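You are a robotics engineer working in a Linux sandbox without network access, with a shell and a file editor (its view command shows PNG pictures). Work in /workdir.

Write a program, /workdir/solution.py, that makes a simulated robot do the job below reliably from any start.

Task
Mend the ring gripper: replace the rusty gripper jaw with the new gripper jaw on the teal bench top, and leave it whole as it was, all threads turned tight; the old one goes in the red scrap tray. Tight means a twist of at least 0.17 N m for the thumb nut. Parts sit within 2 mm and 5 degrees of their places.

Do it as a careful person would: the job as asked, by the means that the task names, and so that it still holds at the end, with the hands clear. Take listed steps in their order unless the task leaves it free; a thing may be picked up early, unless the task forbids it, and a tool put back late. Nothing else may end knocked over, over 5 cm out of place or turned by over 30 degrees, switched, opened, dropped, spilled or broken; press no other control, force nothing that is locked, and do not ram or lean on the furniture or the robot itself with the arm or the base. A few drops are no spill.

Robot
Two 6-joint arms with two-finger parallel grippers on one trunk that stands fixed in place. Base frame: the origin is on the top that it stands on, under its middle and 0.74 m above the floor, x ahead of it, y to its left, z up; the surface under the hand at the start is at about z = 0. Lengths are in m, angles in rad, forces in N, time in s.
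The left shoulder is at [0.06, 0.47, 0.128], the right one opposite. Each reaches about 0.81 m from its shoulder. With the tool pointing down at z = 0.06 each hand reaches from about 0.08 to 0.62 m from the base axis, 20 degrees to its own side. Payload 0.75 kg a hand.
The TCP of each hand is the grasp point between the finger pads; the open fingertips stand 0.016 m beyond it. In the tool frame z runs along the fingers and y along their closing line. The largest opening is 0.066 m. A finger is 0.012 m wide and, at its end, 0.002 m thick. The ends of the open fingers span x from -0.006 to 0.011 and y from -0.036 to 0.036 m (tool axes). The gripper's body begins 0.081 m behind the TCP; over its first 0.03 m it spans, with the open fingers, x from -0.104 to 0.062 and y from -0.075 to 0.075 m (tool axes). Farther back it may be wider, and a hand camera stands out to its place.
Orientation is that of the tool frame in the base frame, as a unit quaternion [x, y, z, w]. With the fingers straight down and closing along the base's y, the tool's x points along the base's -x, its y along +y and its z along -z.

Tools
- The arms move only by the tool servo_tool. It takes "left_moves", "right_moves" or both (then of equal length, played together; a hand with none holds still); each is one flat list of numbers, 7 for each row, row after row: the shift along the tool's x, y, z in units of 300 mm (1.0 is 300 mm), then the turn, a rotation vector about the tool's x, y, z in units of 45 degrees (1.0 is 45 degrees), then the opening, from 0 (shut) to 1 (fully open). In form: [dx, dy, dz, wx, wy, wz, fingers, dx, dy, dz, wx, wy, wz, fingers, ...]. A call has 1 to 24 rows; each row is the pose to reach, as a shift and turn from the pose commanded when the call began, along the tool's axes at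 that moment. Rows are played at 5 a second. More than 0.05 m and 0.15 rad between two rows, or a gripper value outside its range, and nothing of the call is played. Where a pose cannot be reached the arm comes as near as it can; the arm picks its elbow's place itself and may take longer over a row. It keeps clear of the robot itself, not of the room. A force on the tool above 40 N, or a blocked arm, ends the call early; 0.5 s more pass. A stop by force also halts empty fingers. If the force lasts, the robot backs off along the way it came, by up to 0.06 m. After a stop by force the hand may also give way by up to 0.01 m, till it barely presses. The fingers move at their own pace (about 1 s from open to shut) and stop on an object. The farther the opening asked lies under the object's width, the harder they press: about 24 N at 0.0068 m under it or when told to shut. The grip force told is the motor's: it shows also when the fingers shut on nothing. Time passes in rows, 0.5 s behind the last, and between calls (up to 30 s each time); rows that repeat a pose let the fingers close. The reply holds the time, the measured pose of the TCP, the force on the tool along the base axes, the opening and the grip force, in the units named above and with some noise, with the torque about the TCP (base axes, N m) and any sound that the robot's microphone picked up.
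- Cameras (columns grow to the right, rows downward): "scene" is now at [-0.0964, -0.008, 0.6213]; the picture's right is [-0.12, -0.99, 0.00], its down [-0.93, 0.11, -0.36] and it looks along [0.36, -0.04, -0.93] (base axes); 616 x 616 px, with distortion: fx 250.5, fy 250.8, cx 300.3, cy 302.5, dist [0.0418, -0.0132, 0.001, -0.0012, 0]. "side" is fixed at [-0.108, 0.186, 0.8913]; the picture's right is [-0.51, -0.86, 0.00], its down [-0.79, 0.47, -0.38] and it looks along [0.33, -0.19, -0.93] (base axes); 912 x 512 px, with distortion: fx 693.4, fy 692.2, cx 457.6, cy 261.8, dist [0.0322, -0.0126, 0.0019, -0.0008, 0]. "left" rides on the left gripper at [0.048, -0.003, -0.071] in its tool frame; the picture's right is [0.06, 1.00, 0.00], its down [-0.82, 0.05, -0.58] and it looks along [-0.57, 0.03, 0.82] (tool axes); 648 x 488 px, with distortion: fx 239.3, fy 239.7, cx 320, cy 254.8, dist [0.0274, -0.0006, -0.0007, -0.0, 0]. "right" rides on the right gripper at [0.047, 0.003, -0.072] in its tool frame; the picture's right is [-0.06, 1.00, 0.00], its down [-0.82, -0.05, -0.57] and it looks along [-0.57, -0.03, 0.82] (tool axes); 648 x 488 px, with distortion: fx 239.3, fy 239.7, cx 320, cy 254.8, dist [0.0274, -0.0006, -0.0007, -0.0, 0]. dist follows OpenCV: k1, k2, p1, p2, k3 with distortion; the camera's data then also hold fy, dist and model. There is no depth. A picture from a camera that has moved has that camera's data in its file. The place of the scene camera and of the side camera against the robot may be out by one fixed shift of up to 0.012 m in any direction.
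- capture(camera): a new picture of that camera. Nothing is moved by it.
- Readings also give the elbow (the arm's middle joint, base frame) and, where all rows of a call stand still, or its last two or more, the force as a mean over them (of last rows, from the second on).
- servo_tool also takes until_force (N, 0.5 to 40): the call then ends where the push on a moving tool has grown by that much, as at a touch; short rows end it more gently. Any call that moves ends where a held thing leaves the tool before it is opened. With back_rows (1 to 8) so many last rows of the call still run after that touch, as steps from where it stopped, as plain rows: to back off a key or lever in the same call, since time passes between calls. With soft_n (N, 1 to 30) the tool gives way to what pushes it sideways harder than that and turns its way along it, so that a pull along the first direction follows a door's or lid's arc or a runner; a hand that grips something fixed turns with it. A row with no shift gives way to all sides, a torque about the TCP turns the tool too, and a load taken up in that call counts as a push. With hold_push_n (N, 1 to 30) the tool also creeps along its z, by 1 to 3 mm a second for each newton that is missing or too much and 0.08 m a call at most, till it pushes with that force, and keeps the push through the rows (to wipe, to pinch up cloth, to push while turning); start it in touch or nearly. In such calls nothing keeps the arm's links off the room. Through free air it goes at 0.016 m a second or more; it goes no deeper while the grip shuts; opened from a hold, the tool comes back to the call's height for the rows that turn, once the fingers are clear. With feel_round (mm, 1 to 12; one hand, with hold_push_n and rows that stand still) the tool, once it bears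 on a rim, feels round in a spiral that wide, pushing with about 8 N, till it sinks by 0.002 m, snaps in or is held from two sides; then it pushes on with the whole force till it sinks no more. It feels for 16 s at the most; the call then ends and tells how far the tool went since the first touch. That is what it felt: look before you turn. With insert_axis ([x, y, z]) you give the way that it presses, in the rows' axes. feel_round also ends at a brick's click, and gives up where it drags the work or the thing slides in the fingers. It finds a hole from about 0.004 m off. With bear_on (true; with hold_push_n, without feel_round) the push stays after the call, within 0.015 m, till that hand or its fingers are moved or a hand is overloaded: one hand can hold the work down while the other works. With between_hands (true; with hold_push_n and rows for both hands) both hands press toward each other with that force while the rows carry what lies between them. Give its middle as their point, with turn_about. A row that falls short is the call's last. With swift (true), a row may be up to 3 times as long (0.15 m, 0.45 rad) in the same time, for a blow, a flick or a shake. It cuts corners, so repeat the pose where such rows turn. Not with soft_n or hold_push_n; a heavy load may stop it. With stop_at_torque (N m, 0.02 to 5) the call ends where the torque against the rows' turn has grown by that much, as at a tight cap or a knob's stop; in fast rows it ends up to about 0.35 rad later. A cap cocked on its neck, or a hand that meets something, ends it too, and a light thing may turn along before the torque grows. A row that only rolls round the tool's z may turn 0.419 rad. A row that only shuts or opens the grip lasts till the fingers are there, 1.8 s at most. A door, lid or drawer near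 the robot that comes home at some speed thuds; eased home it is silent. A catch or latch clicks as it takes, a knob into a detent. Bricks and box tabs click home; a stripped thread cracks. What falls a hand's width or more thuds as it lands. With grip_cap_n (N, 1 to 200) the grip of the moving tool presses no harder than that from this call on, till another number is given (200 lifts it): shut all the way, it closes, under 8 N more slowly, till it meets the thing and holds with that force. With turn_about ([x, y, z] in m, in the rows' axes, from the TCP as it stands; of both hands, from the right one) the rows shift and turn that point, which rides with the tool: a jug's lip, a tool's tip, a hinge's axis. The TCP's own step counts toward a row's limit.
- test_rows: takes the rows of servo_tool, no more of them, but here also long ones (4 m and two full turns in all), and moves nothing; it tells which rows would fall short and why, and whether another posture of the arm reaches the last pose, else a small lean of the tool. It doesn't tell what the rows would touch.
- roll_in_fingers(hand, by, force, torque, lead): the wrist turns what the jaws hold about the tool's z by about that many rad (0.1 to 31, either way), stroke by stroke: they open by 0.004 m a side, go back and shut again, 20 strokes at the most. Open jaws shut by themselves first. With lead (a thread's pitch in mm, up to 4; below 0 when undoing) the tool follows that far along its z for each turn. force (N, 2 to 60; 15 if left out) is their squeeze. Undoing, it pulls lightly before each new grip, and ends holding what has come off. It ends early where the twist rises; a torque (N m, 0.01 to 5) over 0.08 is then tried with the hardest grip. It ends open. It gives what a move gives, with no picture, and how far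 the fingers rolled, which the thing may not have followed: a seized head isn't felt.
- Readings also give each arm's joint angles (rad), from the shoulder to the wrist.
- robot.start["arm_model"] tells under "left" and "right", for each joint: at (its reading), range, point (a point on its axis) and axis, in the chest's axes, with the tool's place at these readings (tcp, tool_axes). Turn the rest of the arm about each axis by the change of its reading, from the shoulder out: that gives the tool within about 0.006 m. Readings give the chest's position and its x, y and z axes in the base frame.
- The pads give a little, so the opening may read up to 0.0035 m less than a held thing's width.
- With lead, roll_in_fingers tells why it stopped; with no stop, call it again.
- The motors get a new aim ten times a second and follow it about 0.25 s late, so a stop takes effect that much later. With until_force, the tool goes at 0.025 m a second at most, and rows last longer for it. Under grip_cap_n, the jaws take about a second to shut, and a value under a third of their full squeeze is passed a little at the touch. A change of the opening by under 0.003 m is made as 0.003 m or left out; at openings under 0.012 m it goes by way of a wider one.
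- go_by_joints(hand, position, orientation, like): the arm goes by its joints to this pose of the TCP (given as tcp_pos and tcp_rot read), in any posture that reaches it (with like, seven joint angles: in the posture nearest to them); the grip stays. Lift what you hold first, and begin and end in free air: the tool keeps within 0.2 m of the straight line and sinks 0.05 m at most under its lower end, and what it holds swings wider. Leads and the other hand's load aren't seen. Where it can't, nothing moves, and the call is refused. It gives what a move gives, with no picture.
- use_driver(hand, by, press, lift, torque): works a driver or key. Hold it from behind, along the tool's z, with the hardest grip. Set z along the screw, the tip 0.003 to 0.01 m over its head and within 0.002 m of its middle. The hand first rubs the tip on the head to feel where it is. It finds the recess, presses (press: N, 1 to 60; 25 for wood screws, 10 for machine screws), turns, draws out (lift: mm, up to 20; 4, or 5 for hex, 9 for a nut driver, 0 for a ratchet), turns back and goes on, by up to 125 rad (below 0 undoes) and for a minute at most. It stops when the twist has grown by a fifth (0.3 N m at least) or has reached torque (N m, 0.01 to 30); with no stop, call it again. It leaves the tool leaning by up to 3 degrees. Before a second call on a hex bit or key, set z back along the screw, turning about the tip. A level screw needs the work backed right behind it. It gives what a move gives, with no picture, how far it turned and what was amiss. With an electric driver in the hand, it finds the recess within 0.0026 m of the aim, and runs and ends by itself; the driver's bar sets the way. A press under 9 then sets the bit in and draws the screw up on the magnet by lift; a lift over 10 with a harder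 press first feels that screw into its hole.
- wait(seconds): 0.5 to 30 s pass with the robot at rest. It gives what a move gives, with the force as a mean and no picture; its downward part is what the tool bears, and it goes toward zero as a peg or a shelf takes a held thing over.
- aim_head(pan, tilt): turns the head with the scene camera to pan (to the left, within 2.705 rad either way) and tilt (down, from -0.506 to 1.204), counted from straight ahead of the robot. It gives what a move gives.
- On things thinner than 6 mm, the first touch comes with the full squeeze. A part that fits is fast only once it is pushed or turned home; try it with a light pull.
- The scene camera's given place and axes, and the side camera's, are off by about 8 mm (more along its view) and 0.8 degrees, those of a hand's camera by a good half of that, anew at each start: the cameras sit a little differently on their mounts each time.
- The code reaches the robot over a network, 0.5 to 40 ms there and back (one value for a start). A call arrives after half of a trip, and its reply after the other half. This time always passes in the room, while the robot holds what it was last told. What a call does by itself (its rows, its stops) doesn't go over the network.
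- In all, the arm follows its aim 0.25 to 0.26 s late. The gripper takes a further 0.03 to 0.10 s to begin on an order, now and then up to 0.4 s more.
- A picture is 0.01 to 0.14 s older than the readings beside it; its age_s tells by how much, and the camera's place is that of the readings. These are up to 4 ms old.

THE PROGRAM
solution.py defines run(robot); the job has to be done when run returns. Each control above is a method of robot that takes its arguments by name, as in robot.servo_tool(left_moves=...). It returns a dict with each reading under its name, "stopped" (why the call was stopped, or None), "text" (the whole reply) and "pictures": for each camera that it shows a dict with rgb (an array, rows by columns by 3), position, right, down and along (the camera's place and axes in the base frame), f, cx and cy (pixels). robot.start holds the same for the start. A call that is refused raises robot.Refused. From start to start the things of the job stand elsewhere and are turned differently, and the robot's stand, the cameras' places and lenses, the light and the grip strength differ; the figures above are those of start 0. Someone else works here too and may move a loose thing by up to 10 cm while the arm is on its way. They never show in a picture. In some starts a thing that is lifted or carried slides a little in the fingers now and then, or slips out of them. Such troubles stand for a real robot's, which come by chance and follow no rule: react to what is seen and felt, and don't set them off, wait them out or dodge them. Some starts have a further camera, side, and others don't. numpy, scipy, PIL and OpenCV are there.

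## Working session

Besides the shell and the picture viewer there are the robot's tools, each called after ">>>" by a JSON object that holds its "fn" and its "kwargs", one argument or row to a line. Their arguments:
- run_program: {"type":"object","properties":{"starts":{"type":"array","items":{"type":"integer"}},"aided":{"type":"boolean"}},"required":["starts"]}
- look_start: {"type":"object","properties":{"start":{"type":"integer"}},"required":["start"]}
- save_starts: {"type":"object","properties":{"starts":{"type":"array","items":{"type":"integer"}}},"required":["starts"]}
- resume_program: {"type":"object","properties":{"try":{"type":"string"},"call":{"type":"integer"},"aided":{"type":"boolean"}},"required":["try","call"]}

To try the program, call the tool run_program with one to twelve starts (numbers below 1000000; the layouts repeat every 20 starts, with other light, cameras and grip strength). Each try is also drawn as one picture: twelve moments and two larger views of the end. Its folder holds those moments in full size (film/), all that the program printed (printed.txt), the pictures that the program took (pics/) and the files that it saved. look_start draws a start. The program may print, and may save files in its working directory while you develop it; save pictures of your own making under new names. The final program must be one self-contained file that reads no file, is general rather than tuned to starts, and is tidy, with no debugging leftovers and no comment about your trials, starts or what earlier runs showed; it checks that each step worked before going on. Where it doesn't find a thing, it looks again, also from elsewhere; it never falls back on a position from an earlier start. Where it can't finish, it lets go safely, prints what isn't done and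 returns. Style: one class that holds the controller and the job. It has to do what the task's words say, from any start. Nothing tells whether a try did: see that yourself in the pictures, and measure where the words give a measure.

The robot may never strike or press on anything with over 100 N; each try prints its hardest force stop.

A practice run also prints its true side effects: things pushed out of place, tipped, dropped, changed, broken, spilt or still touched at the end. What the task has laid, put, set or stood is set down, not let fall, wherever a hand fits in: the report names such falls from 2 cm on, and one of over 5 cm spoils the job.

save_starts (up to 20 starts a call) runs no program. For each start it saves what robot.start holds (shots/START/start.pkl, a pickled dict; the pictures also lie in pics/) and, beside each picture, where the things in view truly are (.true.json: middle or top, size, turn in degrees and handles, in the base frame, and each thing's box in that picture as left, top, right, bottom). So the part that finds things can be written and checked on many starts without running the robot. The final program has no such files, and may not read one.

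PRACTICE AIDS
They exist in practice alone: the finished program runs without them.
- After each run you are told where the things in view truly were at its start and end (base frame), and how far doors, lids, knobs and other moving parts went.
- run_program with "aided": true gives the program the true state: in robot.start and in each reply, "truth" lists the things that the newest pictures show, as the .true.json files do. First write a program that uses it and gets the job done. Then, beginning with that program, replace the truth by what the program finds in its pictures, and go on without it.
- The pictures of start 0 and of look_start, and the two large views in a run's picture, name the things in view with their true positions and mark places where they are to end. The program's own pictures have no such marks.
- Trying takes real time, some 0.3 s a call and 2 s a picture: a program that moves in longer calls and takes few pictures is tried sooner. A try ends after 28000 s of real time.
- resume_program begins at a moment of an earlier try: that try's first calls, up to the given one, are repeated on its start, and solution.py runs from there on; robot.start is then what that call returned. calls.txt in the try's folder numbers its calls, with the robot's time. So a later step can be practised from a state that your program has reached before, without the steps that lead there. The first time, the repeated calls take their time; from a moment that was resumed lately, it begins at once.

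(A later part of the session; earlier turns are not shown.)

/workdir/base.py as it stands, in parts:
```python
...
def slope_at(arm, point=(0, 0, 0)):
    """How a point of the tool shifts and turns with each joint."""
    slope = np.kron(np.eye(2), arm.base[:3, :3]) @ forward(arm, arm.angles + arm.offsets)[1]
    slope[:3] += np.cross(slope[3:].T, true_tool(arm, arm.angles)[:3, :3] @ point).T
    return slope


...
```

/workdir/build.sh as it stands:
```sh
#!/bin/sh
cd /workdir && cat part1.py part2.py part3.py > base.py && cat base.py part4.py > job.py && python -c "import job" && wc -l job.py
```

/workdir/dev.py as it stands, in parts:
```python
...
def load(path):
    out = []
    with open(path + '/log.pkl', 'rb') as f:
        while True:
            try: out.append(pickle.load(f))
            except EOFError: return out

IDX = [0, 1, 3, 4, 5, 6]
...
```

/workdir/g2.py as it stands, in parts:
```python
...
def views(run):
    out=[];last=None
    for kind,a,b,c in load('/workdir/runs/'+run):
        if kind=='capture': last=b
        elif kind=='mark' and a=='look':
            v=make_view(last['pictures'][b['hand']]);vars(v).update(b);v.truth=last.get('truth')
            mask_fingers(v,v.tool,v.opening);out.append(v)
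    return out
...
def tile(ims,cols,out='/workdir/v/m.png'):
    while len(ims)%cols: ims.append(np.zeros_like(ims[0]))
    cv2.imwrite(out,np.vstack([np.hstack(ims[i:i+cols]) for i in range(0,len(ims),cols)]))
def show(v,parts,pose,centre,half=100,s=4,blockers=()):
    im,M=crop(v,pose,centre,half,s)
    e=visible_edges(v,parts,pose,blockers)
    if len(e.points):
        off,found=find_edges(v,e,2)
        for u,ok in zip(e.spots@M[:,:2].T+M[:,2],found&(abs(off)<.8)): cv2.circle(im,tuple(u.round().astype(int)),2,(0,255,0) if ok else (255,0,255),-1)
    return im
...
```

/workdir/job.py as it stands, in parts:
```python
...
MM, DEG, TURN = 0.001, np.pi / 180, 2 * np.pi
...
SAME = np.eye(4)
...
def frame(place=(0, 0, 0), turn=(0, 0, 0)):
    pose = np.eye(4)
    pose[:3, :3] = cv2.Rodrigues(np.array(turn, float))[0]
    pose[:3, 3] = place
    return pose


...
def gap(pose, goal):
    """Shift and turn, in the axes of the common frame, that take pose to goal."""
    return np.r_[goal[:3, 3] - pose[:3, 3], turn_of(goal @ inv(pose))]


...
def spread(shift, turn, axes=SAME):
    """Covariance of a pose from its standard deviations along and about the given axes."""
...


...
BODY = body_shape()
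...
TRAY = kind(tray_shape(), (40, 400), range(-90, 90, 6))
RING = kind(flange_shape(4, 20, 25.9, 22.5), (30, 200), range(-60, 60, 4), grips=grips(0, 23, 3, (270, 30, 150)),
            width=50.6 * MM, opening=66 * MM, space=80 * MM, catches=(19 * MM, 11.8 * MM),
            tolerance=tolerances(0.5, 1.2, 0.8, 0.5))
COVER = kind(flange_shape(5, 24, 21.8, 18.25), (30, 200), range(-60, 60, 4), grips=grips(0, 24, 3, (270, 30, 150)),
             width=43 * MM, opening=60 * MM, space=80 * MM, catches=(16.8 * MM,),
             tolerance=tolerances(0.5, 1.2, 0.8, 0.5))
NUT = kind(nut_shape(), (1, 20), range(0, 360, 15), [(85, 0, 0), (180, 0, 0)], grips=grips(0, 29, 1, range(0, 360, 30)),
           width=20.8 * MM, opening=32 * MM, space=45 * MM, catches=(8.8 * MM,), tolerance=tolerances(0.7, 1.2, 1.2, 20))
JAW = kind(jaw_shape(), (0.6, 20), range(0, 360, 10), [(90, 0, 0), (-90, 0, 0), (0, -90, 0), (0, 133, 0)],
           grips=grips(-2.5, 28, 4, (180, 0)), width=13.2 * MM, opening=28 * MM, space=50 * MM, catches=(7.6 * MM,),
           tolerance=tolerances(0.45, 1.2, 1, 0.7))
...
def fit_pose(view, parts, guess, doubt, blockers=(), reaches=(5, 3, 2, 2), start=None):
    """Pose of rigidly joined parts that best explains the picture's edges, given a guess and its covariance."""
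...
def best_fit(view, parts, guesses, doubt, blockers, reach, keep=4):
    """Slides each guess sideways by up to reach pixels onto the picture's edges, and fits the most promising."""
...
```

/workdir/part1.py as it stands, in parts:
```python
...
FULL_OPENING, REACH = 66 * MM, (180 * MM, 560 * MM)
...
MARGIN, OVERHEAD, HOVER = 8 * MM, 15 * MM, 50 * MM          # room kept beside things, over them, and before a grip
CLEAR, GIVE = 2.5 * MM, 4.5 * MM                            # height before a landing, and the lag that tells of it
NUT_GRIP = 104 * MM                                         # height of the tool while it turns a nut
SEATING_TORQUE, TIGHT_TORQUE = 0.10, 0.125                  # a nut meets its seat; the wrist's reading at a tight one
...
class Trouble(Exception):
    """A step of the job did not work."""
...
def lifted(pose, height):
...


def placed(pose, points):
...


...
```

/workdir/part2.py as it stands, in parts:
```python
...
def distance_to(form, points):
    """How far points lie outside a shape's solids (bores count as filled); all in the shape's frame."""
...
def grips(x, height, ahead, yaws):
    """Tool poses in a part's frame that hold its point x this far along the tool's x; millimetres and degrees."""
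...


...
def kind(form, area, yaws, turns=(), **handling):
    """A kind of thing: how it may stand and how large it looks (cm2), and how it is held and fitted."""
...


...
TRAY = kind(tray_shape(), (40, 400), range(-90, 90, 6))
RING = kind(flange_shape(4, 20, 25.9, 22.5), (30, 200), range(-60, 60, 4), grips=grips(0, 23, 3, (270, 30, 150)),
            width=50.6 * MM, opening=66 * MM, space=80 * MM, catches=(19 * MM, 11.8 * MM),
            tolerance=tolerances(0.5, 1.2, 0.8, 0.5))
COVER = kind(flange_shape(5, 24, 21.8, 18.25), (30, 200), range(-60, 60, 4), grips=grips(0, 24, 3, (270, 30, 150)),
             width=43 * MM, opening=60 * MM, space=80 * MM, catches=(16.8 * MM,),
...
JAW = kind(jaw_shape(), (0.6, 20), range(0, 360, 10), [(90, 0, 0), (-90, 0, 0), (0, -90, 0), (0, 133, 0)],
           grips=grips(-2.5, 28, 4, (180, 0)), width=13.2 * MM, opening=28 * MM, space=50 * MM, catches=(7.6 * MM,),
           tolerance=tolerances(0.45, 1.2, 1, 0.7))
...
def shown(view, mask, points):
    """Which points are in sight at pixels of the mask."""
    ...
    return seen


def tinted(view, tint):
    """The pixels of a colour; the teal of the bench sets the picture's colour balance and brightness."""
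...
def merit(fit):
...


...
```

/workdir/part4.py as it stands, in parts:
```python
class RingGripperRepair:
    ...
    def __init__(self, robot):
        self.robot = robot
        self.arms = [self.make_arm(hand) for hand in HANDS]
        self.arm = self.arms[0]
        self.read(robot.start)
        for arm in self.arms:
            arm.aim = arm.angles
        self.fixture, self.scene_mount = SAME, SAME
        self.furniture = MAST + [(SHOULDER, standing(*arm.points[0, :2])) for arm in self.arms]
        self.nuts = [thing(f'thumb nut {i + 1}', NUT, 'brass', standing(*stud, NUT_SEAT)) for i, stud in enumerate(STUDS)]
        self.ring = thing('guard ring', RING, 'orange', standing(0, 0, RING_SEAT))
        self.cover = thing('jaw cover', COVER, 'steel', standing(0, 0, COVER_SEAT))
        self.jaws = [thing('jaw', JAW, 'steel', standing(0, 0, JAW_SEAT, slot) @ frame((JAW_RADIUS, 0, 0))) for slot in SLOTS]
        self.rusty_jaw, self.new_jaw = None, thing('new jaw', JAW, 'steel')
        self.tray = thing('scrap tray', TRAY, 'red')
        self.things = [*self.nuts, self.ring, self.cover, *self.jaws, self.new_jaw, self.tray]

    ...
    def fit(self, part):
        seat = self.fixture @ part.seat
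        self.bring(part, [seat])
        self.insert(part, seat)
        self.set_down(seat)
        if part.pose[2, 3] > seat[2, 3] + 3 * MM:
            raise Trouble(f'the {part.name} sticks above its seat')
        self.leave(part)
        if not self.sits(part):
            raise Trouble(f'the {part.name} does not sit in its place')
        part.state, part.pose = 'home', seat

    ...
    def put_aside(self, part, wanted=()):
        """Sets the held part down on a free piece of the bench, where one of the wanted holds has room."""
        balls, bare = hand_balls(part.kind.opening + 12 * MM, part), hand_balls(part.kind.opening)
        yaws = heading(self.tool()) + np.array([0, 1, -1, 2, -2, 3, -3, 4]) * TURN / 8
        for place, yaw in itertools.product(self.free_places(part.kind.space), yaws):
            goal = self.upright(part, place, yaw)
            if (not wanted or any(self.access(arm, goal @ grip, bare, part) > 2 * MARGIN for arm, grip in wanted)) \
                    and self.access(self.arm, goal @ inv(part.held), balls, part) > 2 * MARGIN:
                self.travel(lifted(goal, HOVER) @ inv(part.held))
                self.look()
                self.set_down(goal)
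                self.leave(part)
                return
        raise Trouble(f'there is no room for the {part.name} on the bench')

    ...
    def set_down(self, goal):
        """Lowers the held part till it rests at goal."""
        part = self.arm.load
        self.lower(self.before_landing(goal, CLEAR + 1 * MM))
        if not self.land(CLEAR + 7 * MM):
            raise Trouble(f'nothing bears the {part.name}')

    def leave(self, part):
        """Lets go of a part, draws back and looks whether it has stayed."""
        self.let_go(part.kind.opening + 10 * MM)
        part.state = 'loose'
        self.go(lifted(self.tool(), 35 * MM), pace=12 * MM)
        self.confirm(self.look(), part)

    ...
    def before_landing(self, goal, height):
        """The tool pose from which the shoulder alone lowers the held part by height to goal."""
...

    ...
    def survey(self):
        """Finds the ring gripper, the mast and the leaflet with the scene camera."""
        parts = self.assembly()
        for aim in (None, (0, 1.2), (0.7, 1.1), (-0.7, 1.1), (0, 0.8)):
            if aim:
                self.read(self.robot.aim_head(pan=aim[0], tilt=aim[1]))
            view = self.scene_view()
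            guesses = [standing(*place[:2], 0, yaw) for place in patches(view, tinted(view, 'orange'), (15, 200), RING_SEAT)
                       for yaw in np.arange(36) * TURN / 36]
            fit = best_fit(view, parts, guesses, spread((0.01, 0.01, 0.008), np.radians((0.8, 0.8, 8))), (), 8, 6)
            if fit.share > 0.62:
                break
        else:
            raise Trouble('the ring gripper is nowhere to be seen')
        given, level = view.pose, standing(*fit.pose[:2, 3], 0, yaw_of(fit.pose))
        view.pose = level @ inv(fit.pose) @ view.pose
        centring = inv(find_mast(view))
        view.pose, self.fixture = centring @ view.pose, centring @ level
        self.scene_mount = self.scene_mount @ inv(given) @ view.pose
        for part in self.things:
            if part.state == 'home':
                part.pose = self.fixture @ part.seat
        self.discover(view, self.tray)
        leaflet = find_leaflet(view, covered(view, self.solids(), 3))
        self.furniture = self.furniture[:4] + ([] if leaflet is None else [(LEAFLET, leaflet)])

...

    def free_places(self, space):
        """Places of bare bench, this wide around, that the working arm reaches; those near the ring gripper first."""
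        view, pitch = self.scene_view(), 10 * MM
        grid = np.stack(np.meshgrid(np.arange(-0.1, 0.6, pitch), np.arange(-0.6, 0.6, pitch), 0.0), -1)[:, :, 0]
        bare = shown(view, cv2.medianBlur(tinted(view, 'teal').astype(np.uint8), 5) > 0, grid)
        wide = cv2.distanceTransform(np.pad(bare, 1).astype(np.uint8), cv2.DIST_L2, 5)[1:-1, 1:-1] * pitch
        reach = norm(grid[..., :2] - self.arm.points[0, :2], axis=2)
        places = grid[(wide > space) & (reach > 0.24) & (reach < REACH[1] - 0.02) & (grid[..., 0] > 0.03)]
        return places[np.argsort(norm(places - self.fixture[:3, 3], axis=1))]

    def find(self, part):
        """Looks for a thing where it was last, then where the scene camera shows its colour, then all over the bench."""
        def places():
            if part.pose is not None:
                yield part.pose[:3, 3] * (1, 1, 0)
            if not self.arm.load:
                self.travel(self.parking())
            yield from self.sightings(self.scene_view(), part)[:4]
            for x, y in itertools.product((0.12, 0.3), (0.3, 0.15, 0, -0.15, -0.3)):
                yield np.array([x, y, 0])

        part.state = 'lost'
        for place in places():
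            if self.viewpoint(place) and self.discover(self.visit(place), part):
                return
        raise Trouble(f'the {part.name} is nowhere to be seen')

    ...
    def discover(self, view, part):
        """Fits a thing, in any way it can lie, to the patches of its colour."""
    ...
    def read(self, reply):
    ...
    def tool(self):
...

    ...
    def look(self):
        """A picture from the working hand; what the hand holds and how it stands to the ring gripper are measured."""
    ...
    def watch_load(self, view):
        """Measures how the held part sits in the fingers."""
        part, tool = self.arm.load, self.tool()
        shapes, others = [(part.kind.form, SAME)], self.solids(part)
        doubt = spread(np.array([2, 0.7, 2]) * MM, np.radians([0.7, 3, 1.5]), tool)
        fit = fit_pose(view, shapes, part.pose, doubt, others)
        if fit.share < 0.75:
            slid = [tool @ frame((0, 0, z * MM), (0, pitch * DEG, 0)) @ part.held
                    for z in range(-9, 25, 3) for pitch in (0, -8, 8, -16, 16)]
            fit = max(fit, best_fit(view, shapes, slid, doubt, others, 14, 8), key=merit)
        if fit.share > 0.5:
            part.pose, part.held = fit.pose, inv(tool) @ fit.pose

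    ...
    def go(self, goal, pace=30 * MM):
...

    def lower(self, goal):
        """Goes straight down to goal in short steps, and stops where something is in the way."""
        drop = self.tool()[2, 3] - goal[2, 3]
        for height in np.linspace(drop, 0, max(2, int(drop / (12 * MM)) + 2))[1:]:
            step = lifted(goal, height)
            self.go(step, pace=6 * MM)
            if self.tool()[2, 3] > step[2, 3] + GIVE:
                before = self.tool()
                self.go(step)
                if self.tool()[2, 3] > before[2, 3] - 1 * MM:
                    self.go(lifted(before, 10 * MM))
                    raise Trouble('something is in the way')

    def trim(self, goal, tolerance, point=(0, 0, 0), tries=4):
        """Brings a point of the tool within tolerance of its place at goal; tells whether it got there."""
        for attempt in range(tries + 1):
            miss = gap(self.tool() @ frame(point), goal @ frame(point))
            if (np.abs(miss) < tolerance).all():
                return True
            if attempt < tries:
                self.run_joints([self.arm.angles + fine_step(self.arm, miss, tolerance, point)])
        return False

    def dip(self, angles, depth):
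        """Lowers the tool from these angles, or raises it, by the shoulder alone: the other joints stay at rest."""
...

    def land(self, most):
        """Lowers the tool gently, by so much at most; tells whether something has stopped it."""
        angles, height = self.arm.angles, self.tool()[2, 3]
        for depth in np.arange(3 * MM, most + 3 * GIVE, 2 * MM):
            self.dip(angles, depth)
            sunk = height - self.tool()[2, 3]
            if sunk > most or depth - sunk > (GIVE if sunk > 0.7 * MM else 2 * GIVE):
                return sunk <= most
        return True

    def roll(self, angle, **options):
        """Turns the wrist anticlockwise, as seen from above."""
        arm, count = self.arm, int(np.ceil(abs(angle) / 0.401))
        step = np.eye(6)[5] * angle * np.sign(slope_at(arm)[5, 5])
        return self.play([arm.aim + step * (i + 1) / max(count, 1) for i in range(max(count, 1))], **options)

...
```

```bash
cd /workdir && awk '/== put the rusty/{p=1} p' runs/021_start9/trace.txt | grep -v "> follow\|dip" | cut -c1-170 | head -62
```

```text
 341  446.1 == put the rusty jaw in the tray
 341  446.1 > scrap
 341  446.1  > bring rusty jaw .
 341  446.1   > fetch rusty jaw .
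 342  447.6    > travel [351.5 111.9 120. ]
 344  452.4    look#30 loc=True 0.81/459 corr [ 0.1  0.2  0.1  0.  -0.1 -0.1]
 350  457.2    look#31 loc=True 0.69/306 corr [-0.2 -0.3 -0.3  0.1 -0.1 -0. ]
 357  463.1    look#32 loc=True 0.79/210 corr [ 0.1  0.5  0.1 -0.1  0.  -0.1]
                 load 0.95/88x1 held [ 6.6 -0.1 27.5] tilt [-0.1  0.2] to seat [ 1.2 -0.8 23.2 -0.5 -0.2 -0.2] true-est [-0.1  0.1  0.8] yaw -90.0 tilt 0
 357  463.1   > put_aside rusty jaw .
 358  463.1    > travel [155.4  84.7  77.5]
 364  477.4    look#33 loc=False 0.00/0 corr [ 0.  0.  0. -0. -0. -0.]
                 load 0.82/75x1 held [ 6.6 -0.1 27.6] tilt [-0.6  0.3] true-est [ 1.3 -1.3  2. ] yaw -45.0 tilt 0
 364  477.4    > set_down [160.  80.   0.]
 368  481.3     > land 0.0095
 373  484.9      < True
 373  484.9    > leave rusty jaw
 377  488.4     look#34 loc=False 0.00/0 corr [ 0.  0.  0.  0. -0.  0.]
 377  488.4      accept rusty jaw True 0.90/114 [ 0.3 -0.6  1.1 -0.6 -0.6  0.1] at [-190.9  -50.    -0.7    0.1   -0.4  -45.1] true-est [ 0.  -1.1  0.7] yaw -45.0 tilt 0
 377  488.4   > fetch rusty jaw .
 377  488.4    > travel [240.  451.3 290. ]
 380  497.7    > calibrate
 380  497.7     > travel [290.4   4.9 190. ]
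 382  502.1     look#35 loc=True 0.85/476 corr [ 2.5 -2.6  2.  -0.   0.9  1.5]
 382  502.1     > travel [299.1  22.9 170. ]
 384  505.3     look#36 loc=True 0.88/281 corr [-0.5 -0.1 -0.1 -0.3 -0.1 -0.1]
 384  505.3     > travel [299.1  22.9 160. ]
 386  510.9     look#37 loc=True 0.92/259 corr [ 0.2  0.3 -0.5 -0.1 -0.2  0.3]
 386  510.9     > travel [294.8  13.9 150. ]
 388  514.0     look#38 loc=True 0.88/485 corr [ 0.3  0.6  0.4  0.1  0.1 -0.1]
 389  515.6    > travel [161.5  79.9  77.3]
 392  520.4    look#39 loc=False 1.00/8 corr [ 0.  0.  0.  0.  0. -0.]
 392  520.4     accept rusty jaw True 0.76/107 [ 0.7 -2.  -0.6  0.2 -0.  -0. ] at [-190.1  -51.9   -1.3    0.3   -0.3  -45.1] true-est [-0.7  1.   1.3] yaw -45.0 tilt 0
 396  524.6    TROUBLE Trouble('something is in the way')
 396  524.6 > scrap
 396  524.6  > bring rusty jaw .
 396  524.6   > fetch rusty jaw .
 396  524.6    > travel [162.3  77.8  76.7]
 398  525.4    look#40 loc=False 0.81/13 corr [ 0.  0.  0. -0. -0. -0.]
 398  525.4     accept rusty jaw True 0.73/106 [-0.2  0.2  0.4  0.2 -0.   0.2] at [-190.3  -51.8   -0.9    0.6   -0.3  -44.9] true-est [-0.5  0.9  0.9] yaw -45.0 tilt 0
 405  531.9    look#41 loc=False 0.00/0 corr [ 0.  0.  0. -0.  0. -0.]
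 405  531.9     accept rusty jaw True 0.85/101 [ 0.8 -0.3  0.3 -0.5  0.3 -0.4] at [-189.5  -52.1   -0.6   -0.    -0.2  -45.3] true-est [-1.4  1.   0.6] yaw -45.0 tilt 0
 408  535.9    look#42 loc=False 0.00/0 corr [ 0.  0.  0. -0. -0. -0.]
                 load 0.78/62x1 held [ 1.5  0.2 26.5] tilt [0.  0.2] true-est [-0.3  0.7  0.4] yaw -45.0 tilt 0
 408  535.9  > travel [ 335.5 -124.6   78.9]
 410  543.0   !! heard: thud
 410  543.0   !! stopped in row 22 (right hand): the held thing left the tool; the commanded pose is now the measured one
 410  543.0   TROUBLE Trouble('the rusty jaw slipped out of the fingers')
 412  545.0 > scrap
 412  545.0  > find rusty jaw
 412  545.0   > visit [ 333.7 -125.1    0. ]
 412  545.0    > travel [ 308.9 -156.4  121. ]
 414  546.7    look#43 loc=True 0.93/27 corr [-1.8 -0.8 -0.3 -0.1  0.   0. ]
 414  546.7   > discover . rusty jaw
 414  546.7    accept rusty jaw False 0.00/0  at  
 414  546.7   > travel [ 240.  -451.1  290. ]
 416  550.1   > visit [316.9 -76.6  15. ]
 416  550.1    > travel [ 295.  -110.1  121. ]
 418  554.2    look#44 loc=True 0.90/155 corr [-0.2 -0.2 -0.2 -0.  -0.1  0. ]
 418  554.2   > discover . rusty jaw
 418  554.2    accept rusty jaw True 0.87/124 [ -19.6   50.  -112.5   -1.3   -0.2  -94.2] at [ -37.4 -205.9    2.3   -0.1   -0.1   -8.9] true-est [ 0.5 -0.2  1.7] yaw -8.
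 418  554.2 == True 77 calls 67 s
```

```bash
cd /workdir && cat > an29.py <<'EOF'
from g2 import *
V=views('021_start9')
ims=[]
for n in (48,49,50,51,52,53):
    v=V[n];name,state,pose,seat=v.things[8]
    ims.append(show(v,[(JAW.form,SAME)],pose,(0,0,20),110,2))
    print(n,v.opening,[ (t['centre'],t['tilt'],t['size']) for t in v.truth if t['name']=='gripper jaw' and t['centre'][0]<.3], v.tool[:3,3]-v.fixture[:3,3]+(.35,.13,0))
tile(ims,3)
EOF
python an29.py
```

```text
48 0.0281 [([0.12, 0.196, 0.024], 0, [0.033, 0.014, 0.048])] [0.12 0.19 0.03]
49 0.0132 [([0.121, 0.194, 0.051], 1, [0.033, 0.014, 0.048])] [0.12 0.19 0.05]
50 0.0132 [([0.159, 0.079, 0.083], 17, [0.033, 0.014, 0.048])] [0.16 0.08 0.09]
51 0.0132 [([0.128, 0.149, 0.084], 13, [0.033, 0.014, 0.048])] [0.13 0.15 0.09]
52 0.0132 [([0.128, 0.049, 0.082], 5, [0.033, 0.014, 0.048])] [0.13 0.05 0.09]
53 0.0381 [([0.129, 0.048, 0.024], 0, [0.033, 0.014, 0.048])] [0.13 0.04 0.06]
```

View /workdir/v/m.png

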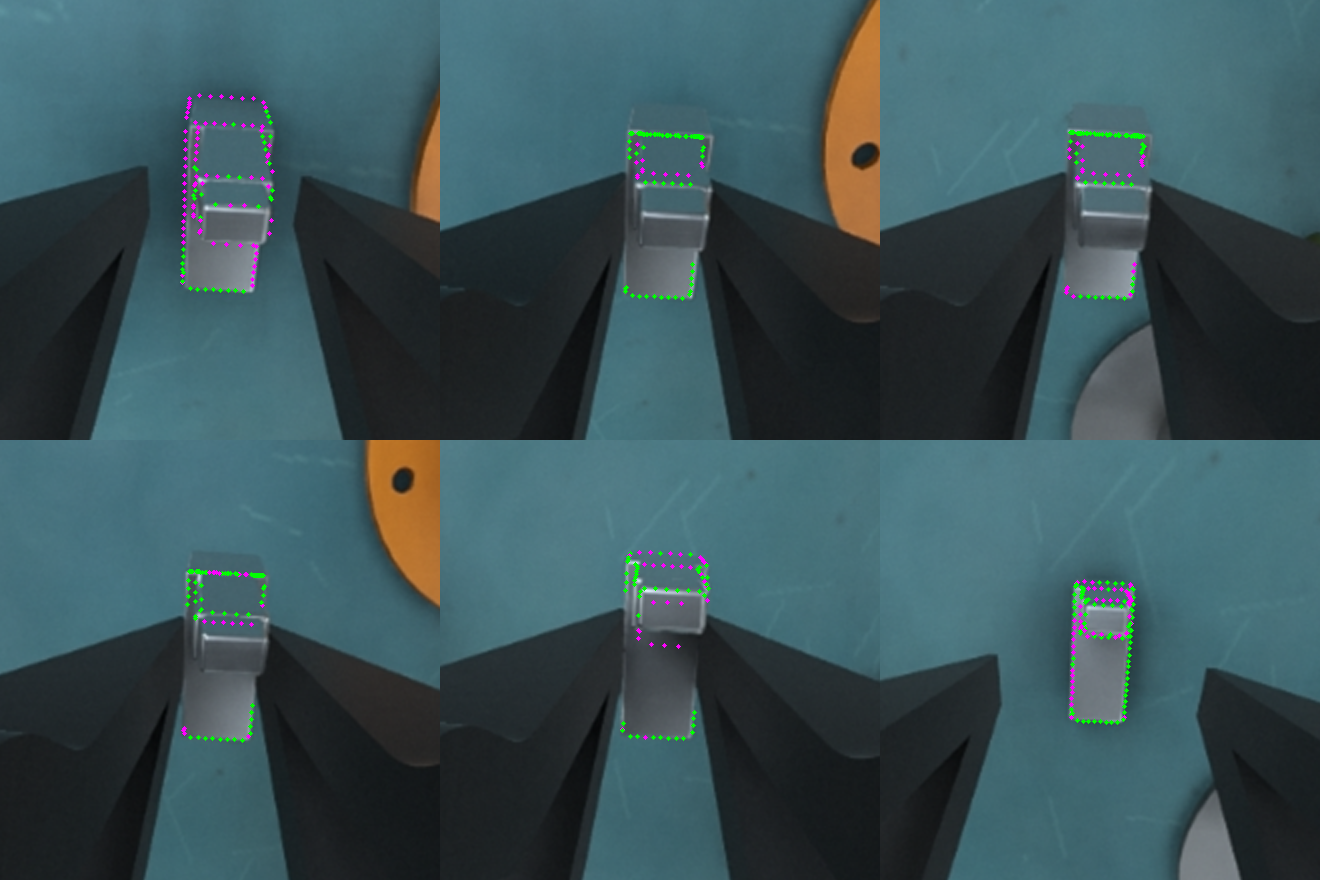

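```bash
cd /workdir && ls runs/021_start8/pics | grep scene | grep png | tr '\n' ' '; python - <<'EOF'
import cv2,glob,numpy as np
f=sorted(glob.glob('/workdir/runs/021_start8/pics/*scene.png'))
g=sorted(glob.glob('/workdir/runs/021_start2/pics/*scene.png'))
ims=[cv2.imread(x) for x in (f[1],f[-1],g[1],g[-2])]
cv2.imwrite('/workdir/v/m.png',np.vstack([np.hstack(ims[:2]),np.hstack(ims[2:])]))
EOF
```

```text
000_scene.png 003_scene.png 095_scene.png 114_scene.png 298_scene.png 313_scene.png 404_scene.png 436_scene.png 437_scene.png 438_scene.png 439_scene.png 440_scene.png 441_scene.png 442_scene.png 443_scene.png 444_scene.png 445_scene.png 446_scene.png 447_scene.png 
```

View /workdir/v/m.png

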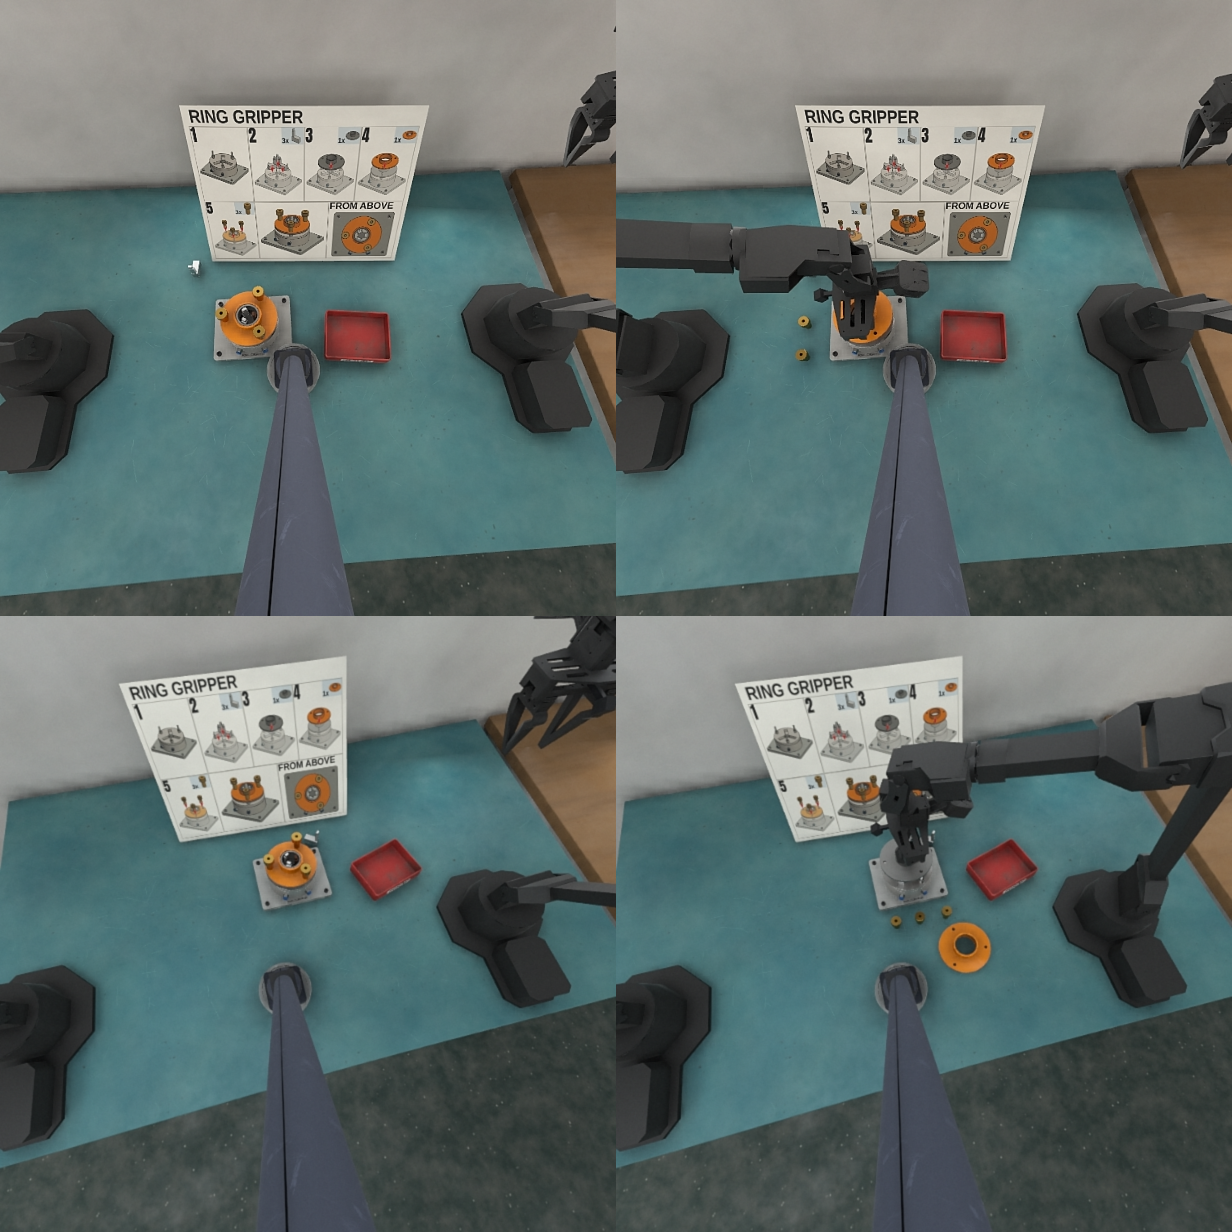

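```bash
cd /workdir && cat > an30.py <<'EOF'
from g2 import *
import job
def kind_of(name): return NUT if 'nut' in name else RING if 'ring' in name else COVER if 'cover' in name else TRAY if 'tray' in name else JAW
def solids(v,skip):
    return [(BODY,v.fixture)]+[(kind_of(n).form,p) for i,(n,s,p,_) in enumerate(v.things) if i!=skip and s!='lost']
ims=[]
for run,ns in (('021_start9',(32,33,42,49,51)),('021_start13',(32,)),('020_start7',(36,37,43,44))):
    V=views(run)
    for n in ns:
        v=V[n];k=[i for i,t in enumerate(v.things) if t[1]=='held']
        if not k: continue
        k=k[0];tool=v.tool
        held=min((inv(g) for g in JAW.grips),key=lambda h:norm(gap(h,inv(tool)@v.things[k][2])[3:]))
        doubt = spread(np.array([2, 0.7, 2]) * MM, np.radians([0.7, 3, 1.5]), tool)
        f0=fit_pose(v,[(JAW.form,SAME)],tool@held,doubt,solids(v,k))
        slid = [tool @ frame((0, 0, z * MM), (0, pitch * DEG, 0)) @ held for z in range(-9, 25, 3) for pitch in (0, -8, 8, -16, 16)]
        f=best_fit(v,[(JAW.form,SAME)],slid,doubt,solids(v,k),14,8)
        print(run,n,*[f'| {x.share:.2f}/{x.count} {gap(held,inv(tool)@x.pose)*[1e3,1e3,1e3,57,57,57]}' for x in (f0,f)])
        ims.append(show(v,[(JAW.form,SAME)],f0.pose,(0,0,20),70,3))
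tile(ims[:8],4)
EOF
python an30.py
```

```text
021_start9 32 | 0.95/88 [ 0.13 -0.06 -0.49  0.21  0.15 -0.01] | 0.96/89 [ 0.14 -0.05 -0.54  0.17  0.1  -0.03]
021_start9 33 | 0.82/75 [ 0.09 -0.08 -0.36  0.24  0.53  0.07] | 0.83/76 [ 0.09 -0.09 -0.51  0.24  0.23  0.08]
021_start9 42 | 0.76/61 [ 0.01  0.21 -1.41  0.17 -0.03  0.33] | 0.79/63 [ 0.22  0.27 -1.65  0.02  0.9   0.35]
021_start9 49 | 0.72/51 [-0.24  0.3  -0.16 -0.67 -0.36  0.13] | 0.83/82 [ -9.67   0.15   8.86  -0.15 -16.97  -0.71]
021_start9 51 | 0.63/49 [-1.84  0.26  2.52 -0.31 -1.86  0.2 ] | 0.82/80 [ -7.89   0.39   7.26  -0.66 -16.38  -0.42]
021_start13 32 | 0.44/40 [ 1.45 -0.19 -0.97  0.38 -0.67 -2.2 ] | 0.56/50 [ 1.52 -0.88 -1.66  0.12 -1.76  1.2 ]
020_start7 36 | 0.84/72 [-1.2   0.12  0.74  0.06  1.14 -0.05] | 0.89/77 [-1.31  0.13  0.52  0.02  0.33 -0.07]
020_start7 37 | 0.83/73 [-1.16  0.1   4.37  0.01 -0.24  0.25] | 0.95/84 [-1.15  0.12  4.22 -0.   -0.81  0.19]
020_start7 43 | 0.78/66 [-0.48 -0.02 -0.98 -0.1  -0.09 -0.98] | 0.79/68 [-0.41 -0.03 -0.97 -0.06  0.07 -0.93]
020_start7 44 | 0.87/74 [-0.43  0.17 -0.26  0.08  2.06 -0.1 ] | 0.87/74 [-0.45  0.23 -0.25 -0.03  2.05 -0.19]
```

View /workdir/v/m.png

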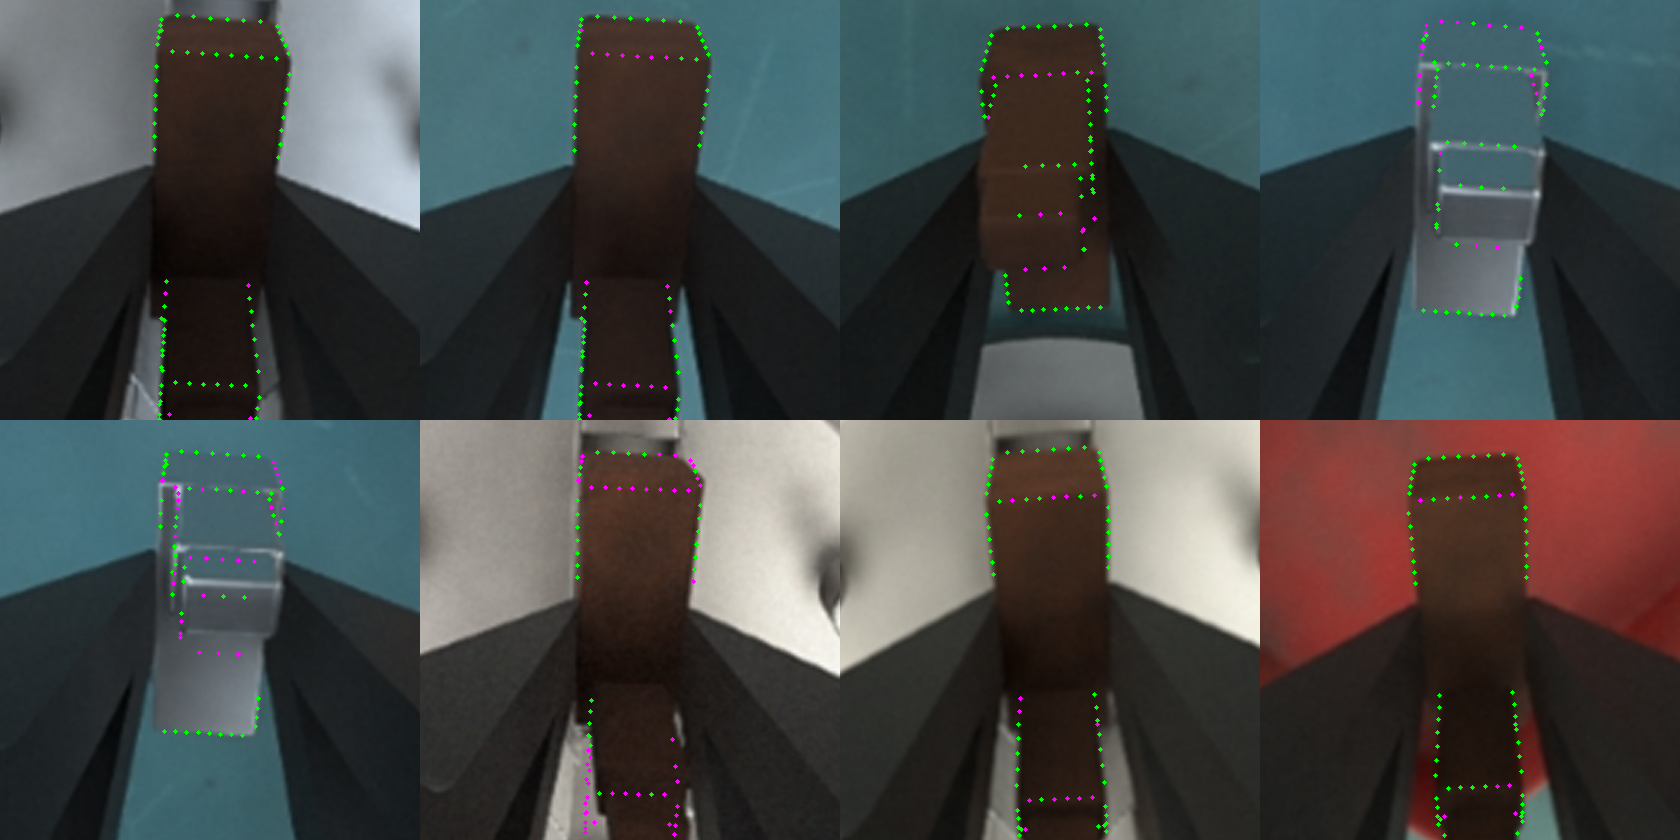

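```bash
cd /workdir && cat > calls.py <<'EOF'
import sys
from dev import *
np.set_printoptions(suppress=True,precision=1,linewidth=200)
run,a,b,h=sys.argv[1],int(sys.argv[2]),int(sys.argv[3]),sys.argv[4]
n=int(sys.argv[5]) if len(sys.argv)>5 else 0
for k,kw,r,_ in load('runs/'+run):
    if k in('start','mark'): continue
    n+=1
    if a<=n<=b and k=='servo_tool':
        m=kw.get(h+'_moves',[0]*7)
        print(n,len(m)//7,np.array(m[-7:-4])*300,'pos',np.array(r[h+'_tcp_pos'])*1e3,'F',np.array(r[h+'_contact_force']),'w',r[h+'_width'],r[h+'_gripper_force'],'q',(np.array(r[h+'_joint angles'])[IDX]*1e3).round().astype(int),r['stopped'] or '')
EOF
python calls.py 021_start9 390 410 right; python calls.py 021_start2 352 358 right;  python calls.py 021_start13 338 345 left; sed -n '/93  140.2/,+0p' runs/021_start8/trace.txt; grep -B14 -m1 "nothing bears" runs/021_start8/trace.txt | cut -c1-120
```

```text
390 16 [  3.  151.   42.5] pos [159.4  82.7 121.1] F [ -3.4 -28.   -7.3] w 0.0281 0.2 q [1401  824  639  -24 1667 2211] 
391 3 [-1.1 -1.7 47.8] pos [158.8  81.9  68.3] F [ 2.3 16.4  3.7] w 0.0281 0.1 q [1400  824  813  -17 1501 2218] 
393 1 [-0.6  0.6 -3.9] pos [158.4  79.8  59.3] F [ 3.4 25.   0.6] w 0.0281 0.1 q [1400  806  876  -16 1445 2211] 
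394 5 [-1.9 -2.  27.9] pos [159.5  80.5  51.2] F [ 2.1 10.3  3.8] w 0.0281 0.1 q [1396  806  904  -10 1407 2211] 
395 1 [ 1.4 -0.7  1.1] pos [159.8  80.3  50.2] F [ -1.5 -13.2  -0.6] w 0.0281 0.1 q [1396  808  904  -16 1407 2213] 
396 2 [  0.4   3.4 -32.7] pos [158.8  79.4  57.1] F [-1.6 -4.1 -7. ] w 0.0281 0.1 q [1396  803  892  -10 1429 2203] 
397 1 [  1.7  -0.3 -16.4] pos [159.4  79.9  73.6] F [-0.5 -4.3 -7.7] w 0.0281 0.0 q [1396  801  840  -12 1489 2211] 
399 3 [-0.3 -1.2 13.1] pos [159.3  82.1  68.5] F [ 5.3 24.3  2. ] w 0.0281 0.1 q [1398  799  859  -14 1456 2210] 
400 1 [-0.9 -1.1  3.2] pos [159.   80.   62.9] F [ 5.1 25.   1.7] w 0.0281 0.0 q [1398  798  881  -14 1440 2210] 
401 6 [-2.2 -3.3 30.7] pos [158.9  79.8  55. ] F [0.6 8.  4.7] w 0.0281 0.0 q [1400  801  902  -17 1417 2208] 
402 2 [-1.3  0.9 10.3] pos [159.4  80.5  45.6] F [0.5 7.1 5.5] w 0.0281 0.0 q [1398  813  909  -17 1398 2211] 
403 2 [-0.  -0.7 10.4] pos [159.3  79.9  34. ] F [0.5 6.4 5.1] w 0.0281 0.0 q [1398  822  934  -16 1368 2211] 
404 2 [ 0.1 -0.3  9.1] pos [159.5  79.6  25.9] F [0.9 6.8 5.6] w 0.0281 0.1 q [1398  827  951  -16 1344 2211] 
406 2 [-0.  0.  0.] pos [159.1  79.2  24.1] F [-1.3 -8.3  3.5] w 0.0132 26.6 q [1398  831  951  -16 1344 2206] 
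407 11 [  2.7   4.2 -50.4] pos [158.7  79.1  45.1] F [-0.5 -4.7 -7.6] w 0.0132 25.7 q [1398  819  902  -12 1414 2203] 
409 4 [ -0.1   0.4 -56.5] pos [159.1  78.8 124.9] F [ -5.2 -26.8  -8.1] w 0.0132 26.1 q [1396  813  646  -10 1679 2192] 
410 22 [-266.7  -18.2  -21.6] pos [ 331.3 -123.3  139.7] F [2.2 2.7 1.9] w 0.0 21.3 q [ 901  295 1473   14 1365 -571] stopped in row 22 (right hand): the held thing left the tool; the commanded pose is now the measured one
352 2 [-1.5  1.3  9.7] pos [257.4 -88.5  80.1] F [2.  2.6 5.4] w 0.0279 0.0 q [1133  339 1616  -93 1213 -412] 
353 2 [-0.3  2.  10.3] pos [255.7 -89.   70.6] F [0.9 3.1 4.2] w 0.0279 0.1 q [1133  344 1641  -87 1178 -408] 
355 1 [ 0.4 -1.  -0. ] pos [256.8 -89.5  69.4] F [ 0.  -0.5  3.1] w 0.0279 0.0 q [1133  347 1641  -93 1178 -405] 
356 2 [0. 0. 0.] pos [256.6 -89.8  68.9] F [1.2 1.6 6.9] w 0.0133 22.0 q [1133  347 1642  -93 1176 -405] 
357 9 [ -2.   -5.1 -42.1] pos [257.2 -89.   92.4] F [-0.6 -1.1 -0.4] w 0.0 17.7 q [1133  323 1597  -91 1248 -410] stopped in row 9 (right hand): the held thing left the tool; the commanded pose is now the measured one
358 1 [-1.1 -0.7 -5.2] pos [256.4 -88.5  92.5] F [ 0.1  0.6 -2.5] w 0.0 17.2 q [1133  323 1597  -86 1248 -410] 
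338 2 [ 0.5  1.2 10.5] pos [298.1  55.3  69.9] F [ 2.3 -2.5  5. ] w 0.0281 0.1 q [1051  466 1442    0 1197 2595] 
340 1 [ 0.9  1.5 -0. ] pos [297.4  55.2  69.7] F [ 0.1 -0.5  5. ] w 0.0281 0.1 q [1051  466 1443    3 1197 2595] 
341 2 [0. 0. 0.] pos [296.6  54.8  68.8] F [-1.8  4.6  4.8] w 0.0132 26.0 q [1051  468 1443    5 1196 2595] 
342 10 [  4.6  -2.  -46.3] pos [295.7  54.8  91.2] F [ 0.   1.  -8.4] w 0.0133 26.1 q [1052  447 1403    3 1264 2599] 
344 2 [  1.3  -0.  -46.2] pos [294.1  55.2 138.3] F [ 1.1 -2.4  1.2] w 0.0 20.2 q [1054  407 1306    9 1398 2599] stopped in row 2 (left hand): the held thing left the tool; the commanded pose is now the measured one
345 1 [ 2.   0.7 -5.3] pos [293.   55.2 139. ] F [-5.1  7.  -5. ] w 0.0 20.6 q [1054  405 1304   14 1403 2599] 
  93  140.2     dip 13.0 moved [-0.   1.6 -9.7] F [0.8 1.9 8.1] sag [  2. -11.  -5.  19.  -0. -10.] fr 13
  93  140.2     < False
  93  140.2    TROUBLE Trouble('nothing bears the thumb nut 1')
  93  140.2 > take_off thumb nut 1
  93  140.2  > put_aside thumb nut 1
                load 0.77/40x1 held [ 1.4  0.1 29.5] tilt [-0.8  0.3] to seat [-1.5  0.6 34.1 -0.5  0.4  0.1] true-est [
  76  116.7  > put_aside thumb nut 1
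  77  116.7   > travel [ 39.7 211.   79.5]
  83  131.3   look#7 loc=True 0.89/32 corr [-0.6  0.2  0.2 -0.1 -0.1 -0.1]
                load 0.82/42x9 held [ 1.9 -0.  27.9] tilt [ 0.6 -0.1] true-est [ 0.  -0.3 -0.9] yaw 90.0 tilt 1
  83  131.3   > set_down [ 40. 210.   0.]
  87  135.9    > land 0.0095
  88  136.6     dip 3.0 moved [ 0.3  0.2 -2.3] F [-0.4  0.9  7.1] sag [  2. -11.  -5.  19.  -0. -10.] fr 13
  89  137.3     dip 5.0 moved [ 0.4 -0.2 -2.6] F [-0.5  8.4 10. ] sag [  2. -11.  -5.  19.  -0. -10.] fr 13
  90  138.0     dip 7.0 moved [ 0.1 -0.2 -3.2] F [ 0.2  7.6 12.6] sag [  2. -11.  -5.  19.  -0. -10.] fr 13
  91  138.8     dip 9.0 moved [ 0.4  0.9 -6.2] F [0.1 0.9 9.2] sag [  2. -11.  -5.  19.  -0. -10.] fr 13
  92  139.5     dip 11.0 moved [ 0.4  1.5 -8.6] F [-0.3  4.8  7.6] sag [  2. -11.  -5.  19.  -0. -10.] fr 13
  93  140.2     dip 13.0 moved [-0.   1.6 -9.7] F [0.8 1.9 8.1] sag [  2. -11.  -5.  19.  -0. -10.] fr 13
  93  140.2     < False
  93  140.2    TROUBLE Trouble('nothing bears the thumb nut 1')
```

```bash
cd /workdir && python - <<'EOF'
def edit(f,pairs):
    p=open(f).read()
    for a,b in pairs:
        if isinstance(a,tuple):
            i=p.index(a[0]);j=p.index(a[1],i);p=p[:i]+b+p[j:]
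        else:
            assert a in p,a
            p=p.replace(a,b)
    open(f,'w').write(p)
open('ed.py','w').write('''def edit(f,pairs):
    p=open(f).read()
    for a,b in pairs:
        if isinstance(a,tuple):
            i=p.index(a[0]);j=p.index(a[1],i);p=p[:i]+b+p[j:]
        else:
            assert a in p,a
            p=p.replace(a,b)
    open(f,'w').write(p)
''')
edit('part1.py',[("CLEAR, GIVE = 2.5 * MM, 4.5 * MM                            # height before a landing, and the lag that tells of it",
"CLEAR, GIVE = 2.5 * MM, 0.010                               # height before a landing; the shoulder's lag at a touch")])
edit('part2.py',[("grips(0, 23, 3, (270","grips(0, 22, 3, (270"),("grips(0, 24, 3, (270","grips(0, 23, 3, (270"),("grips(-2.5, 28, 4, (180, 0))","grips(-2.5, 24, 4, (180, 0))")])
edit('part4.py',[
(("    def land(self, most):","    def roll(self"),'''    def land(self, most):
        """Lowers the tool gently, by so much at most; tells whether something has stopped it."""
        angles, height, lever = self.arm.angles, self.tool()[2, 3], abs(slope_at(self.arm)[2, 1])
        for depth in lever * np.arange(0.7 * GIVE, most / lever + 3 * GIVE, 0.45 * GIVE):
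            self.dip(angles, depth)
            sunk = height - self.tool()[2, 3]
            if sunk > most or depth - sunk > lever * GIVE * (1 if sunk > 0.7 * MM else 2):
                return sunk <= most
        return True

'''),
(("            if self.tool()[2, 3] > step[2, 3] + GIVE:","    def trim("),'''            if self.tool()[2, 3] > step[2, 3] + 4.5 * MM and self.land(2 * MM):
                self.go(lifted(self.tool(), 10 * MM))
                raise Trouble('something is in the way')

'''),
(("        part = self.arm.load\n        self.lower(self.before_landing(goal, CLEAR + 1","    def leave("),'''        self.lower(self.before_landing(goal, CLEAR + 1 * MM))
        self.land(self.arm.load.pose[2, 3] - goal[2, 3] + 2.5 * MM)

'''),
("""        self.set_down(seat)
        if part.pose[2, 3] >""","""        self.set_down(seat)
        self.look()
        if part.pose[2, 3] >"""),
(("        doubt = spread(np.array([2, 0.7, 2])","        if fit.share > 0.5:"),'''        doubt = spread(np.array([1, 0.7, 2.5]) * MM, np.radians([0.7, 2.5, 1.5]), tool)
        fit = max((fit_pose(view, shapes, lifted(part.pose, -slide), doubt, others) for slide in (0, 4 * MM)), key=merit)
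        if fit.share < 0.58:
            slid = [tool @ frame((0, 0, z * MM), (0, pitch * DEG, 0)) @ part.held
                    for z in range(-9, 25, 3) for pitch in (0, -8, 8, -16, 16)]
            other = best_fit(view, shapes, slid, doubt, others, 14, 8)
            fit = other if merit(other) > merit(fit) + 0.15 else fit
'''),
(("    def free_places(self, space):","    def find(self"),'''    def free_places(self, space, arms):
        """Places of bare bench, this wide around; first those near the ring gripper and in easy reach of the arms."""
        places = BENCH_GRID[self.bare > space]
        for form, pose in self.solids(self.arm.load):
            places = places[distance_to(form, placed(inv(pose), places * (1, 1, 0) + (0, 0, pose[2, 3]))) > space]
        strain = np.array([np.abs(norm(places[:, :2] - arm.points[0, :2], axis=1) - np.mean(REACH)) for arm in arms])
        cost = norm(places - self.fixture[:3, 3], axis=1) + 2 * np.maximum(strain - 60 * MM, 0).sum(0)
        return [places[i] for i in np.argsort(cost) if strain[:, i].max() < np.ptp(REACH) / 2]

'''),
("self.free_places(part.kind.space), yaws)","self.free_places(part.kind.space, [self.arm] + [arm for arm, _ in wanted[:1]]), yaws)"),
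("""        self.discover(view, self.tray)
        leaflet""","""        bench = shown(view, cv2.medianBlur(tinted(view, 'teal').astype(np.uint8), 5) > 0, BENCH_GRID)
        self.bare = cv2.distanceTransform(np.pad(bench, 1).astype(np.uint8), cv2.DIST_L2, 5)[1:-1, 1:-1] * 10 * MM
        self.discover(view, self.tray)
        leaflet"""),
("self.fixture, self.scene_mount = SAME, SAME","self.fixture, self.scene_mount, self.bare = SAME, SAME, None"),
])
edit('part1.py',[("NUT_GRIP = 104","BENCH_GRID = np.stack(np.meshgrid(np.arange(-20, 60), np.arange(-60, 60), 0), -1)[:, :, 0] * 10 * MM\nNUT_GRIP = 104")])
EOF
./build.sh; cat mock.py | head -60
```

```text
1411 job.py
"""offline planning check with the true layouts"""
from devjob import *
import json,sys
class R:
    Refused=KeyError
    def __init__(s,n): s.start=pickle.load(open(f'shots/{n}/start.pkl','rb'))
    def capture(s,camera): return s.start
def world(n):
    j=RingGripperRepair(R(n));j.survey()
    T=json.load(open(f'shots/{n}/pics/000_scene.true.json'))['things'];t=T[0]
    j.new_jaw.pose=standing(*t['centre'][:2],0,t['yaw']*DEG);j.new_jaw.state='loose'
    j.arm=min(j.arms,key=lambda arm: norm(arm.points[0,:2]-j.fixture[:2,3]))
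    return j
if __name__=='__main__':
  for n in range(20):
    t0=time.time();j=world(n)
    out=f'{n} {j.fixture[:2,3]*1e3} {j.arm.hand[0]} spans '+str([int(np.degrees(np.diff(j.wrist_span(u))[0])) for u in j.nuts])
    H=lambda hs,k:''.join(a.hand[0]+str([i for i,g in enumerate(k.grips) if g is gr][0]) for a,gr in hs)
    for u in j.nuts: u.state='lost'
    out+=' ring '+H(j.holds(j.ring),RING)
    j.ring.state=j.cover.state='lost'
    jaw=j.jaws[2];goals=[j.tray.pose@standing(x*MM,0,TRAY_FLOOR,yaw) for x in (0,25,-25) for yaw in np.arange(8)*TURN/8]
    out+=' slot '+H(j.holds(jaw),JAW)+' tray '+H(j.holds(jaw,goals),JAW)+' new '+H(j.holds(j.new_jaw),JAW)
    out+=f' view {j.viewpoint(j.new_jaw.pose[:3,3]) is not None} free {len(j.free_places(.045))} {len(j.free_places(.08))}'
    print(out,round(time.time()-t0,1))
```

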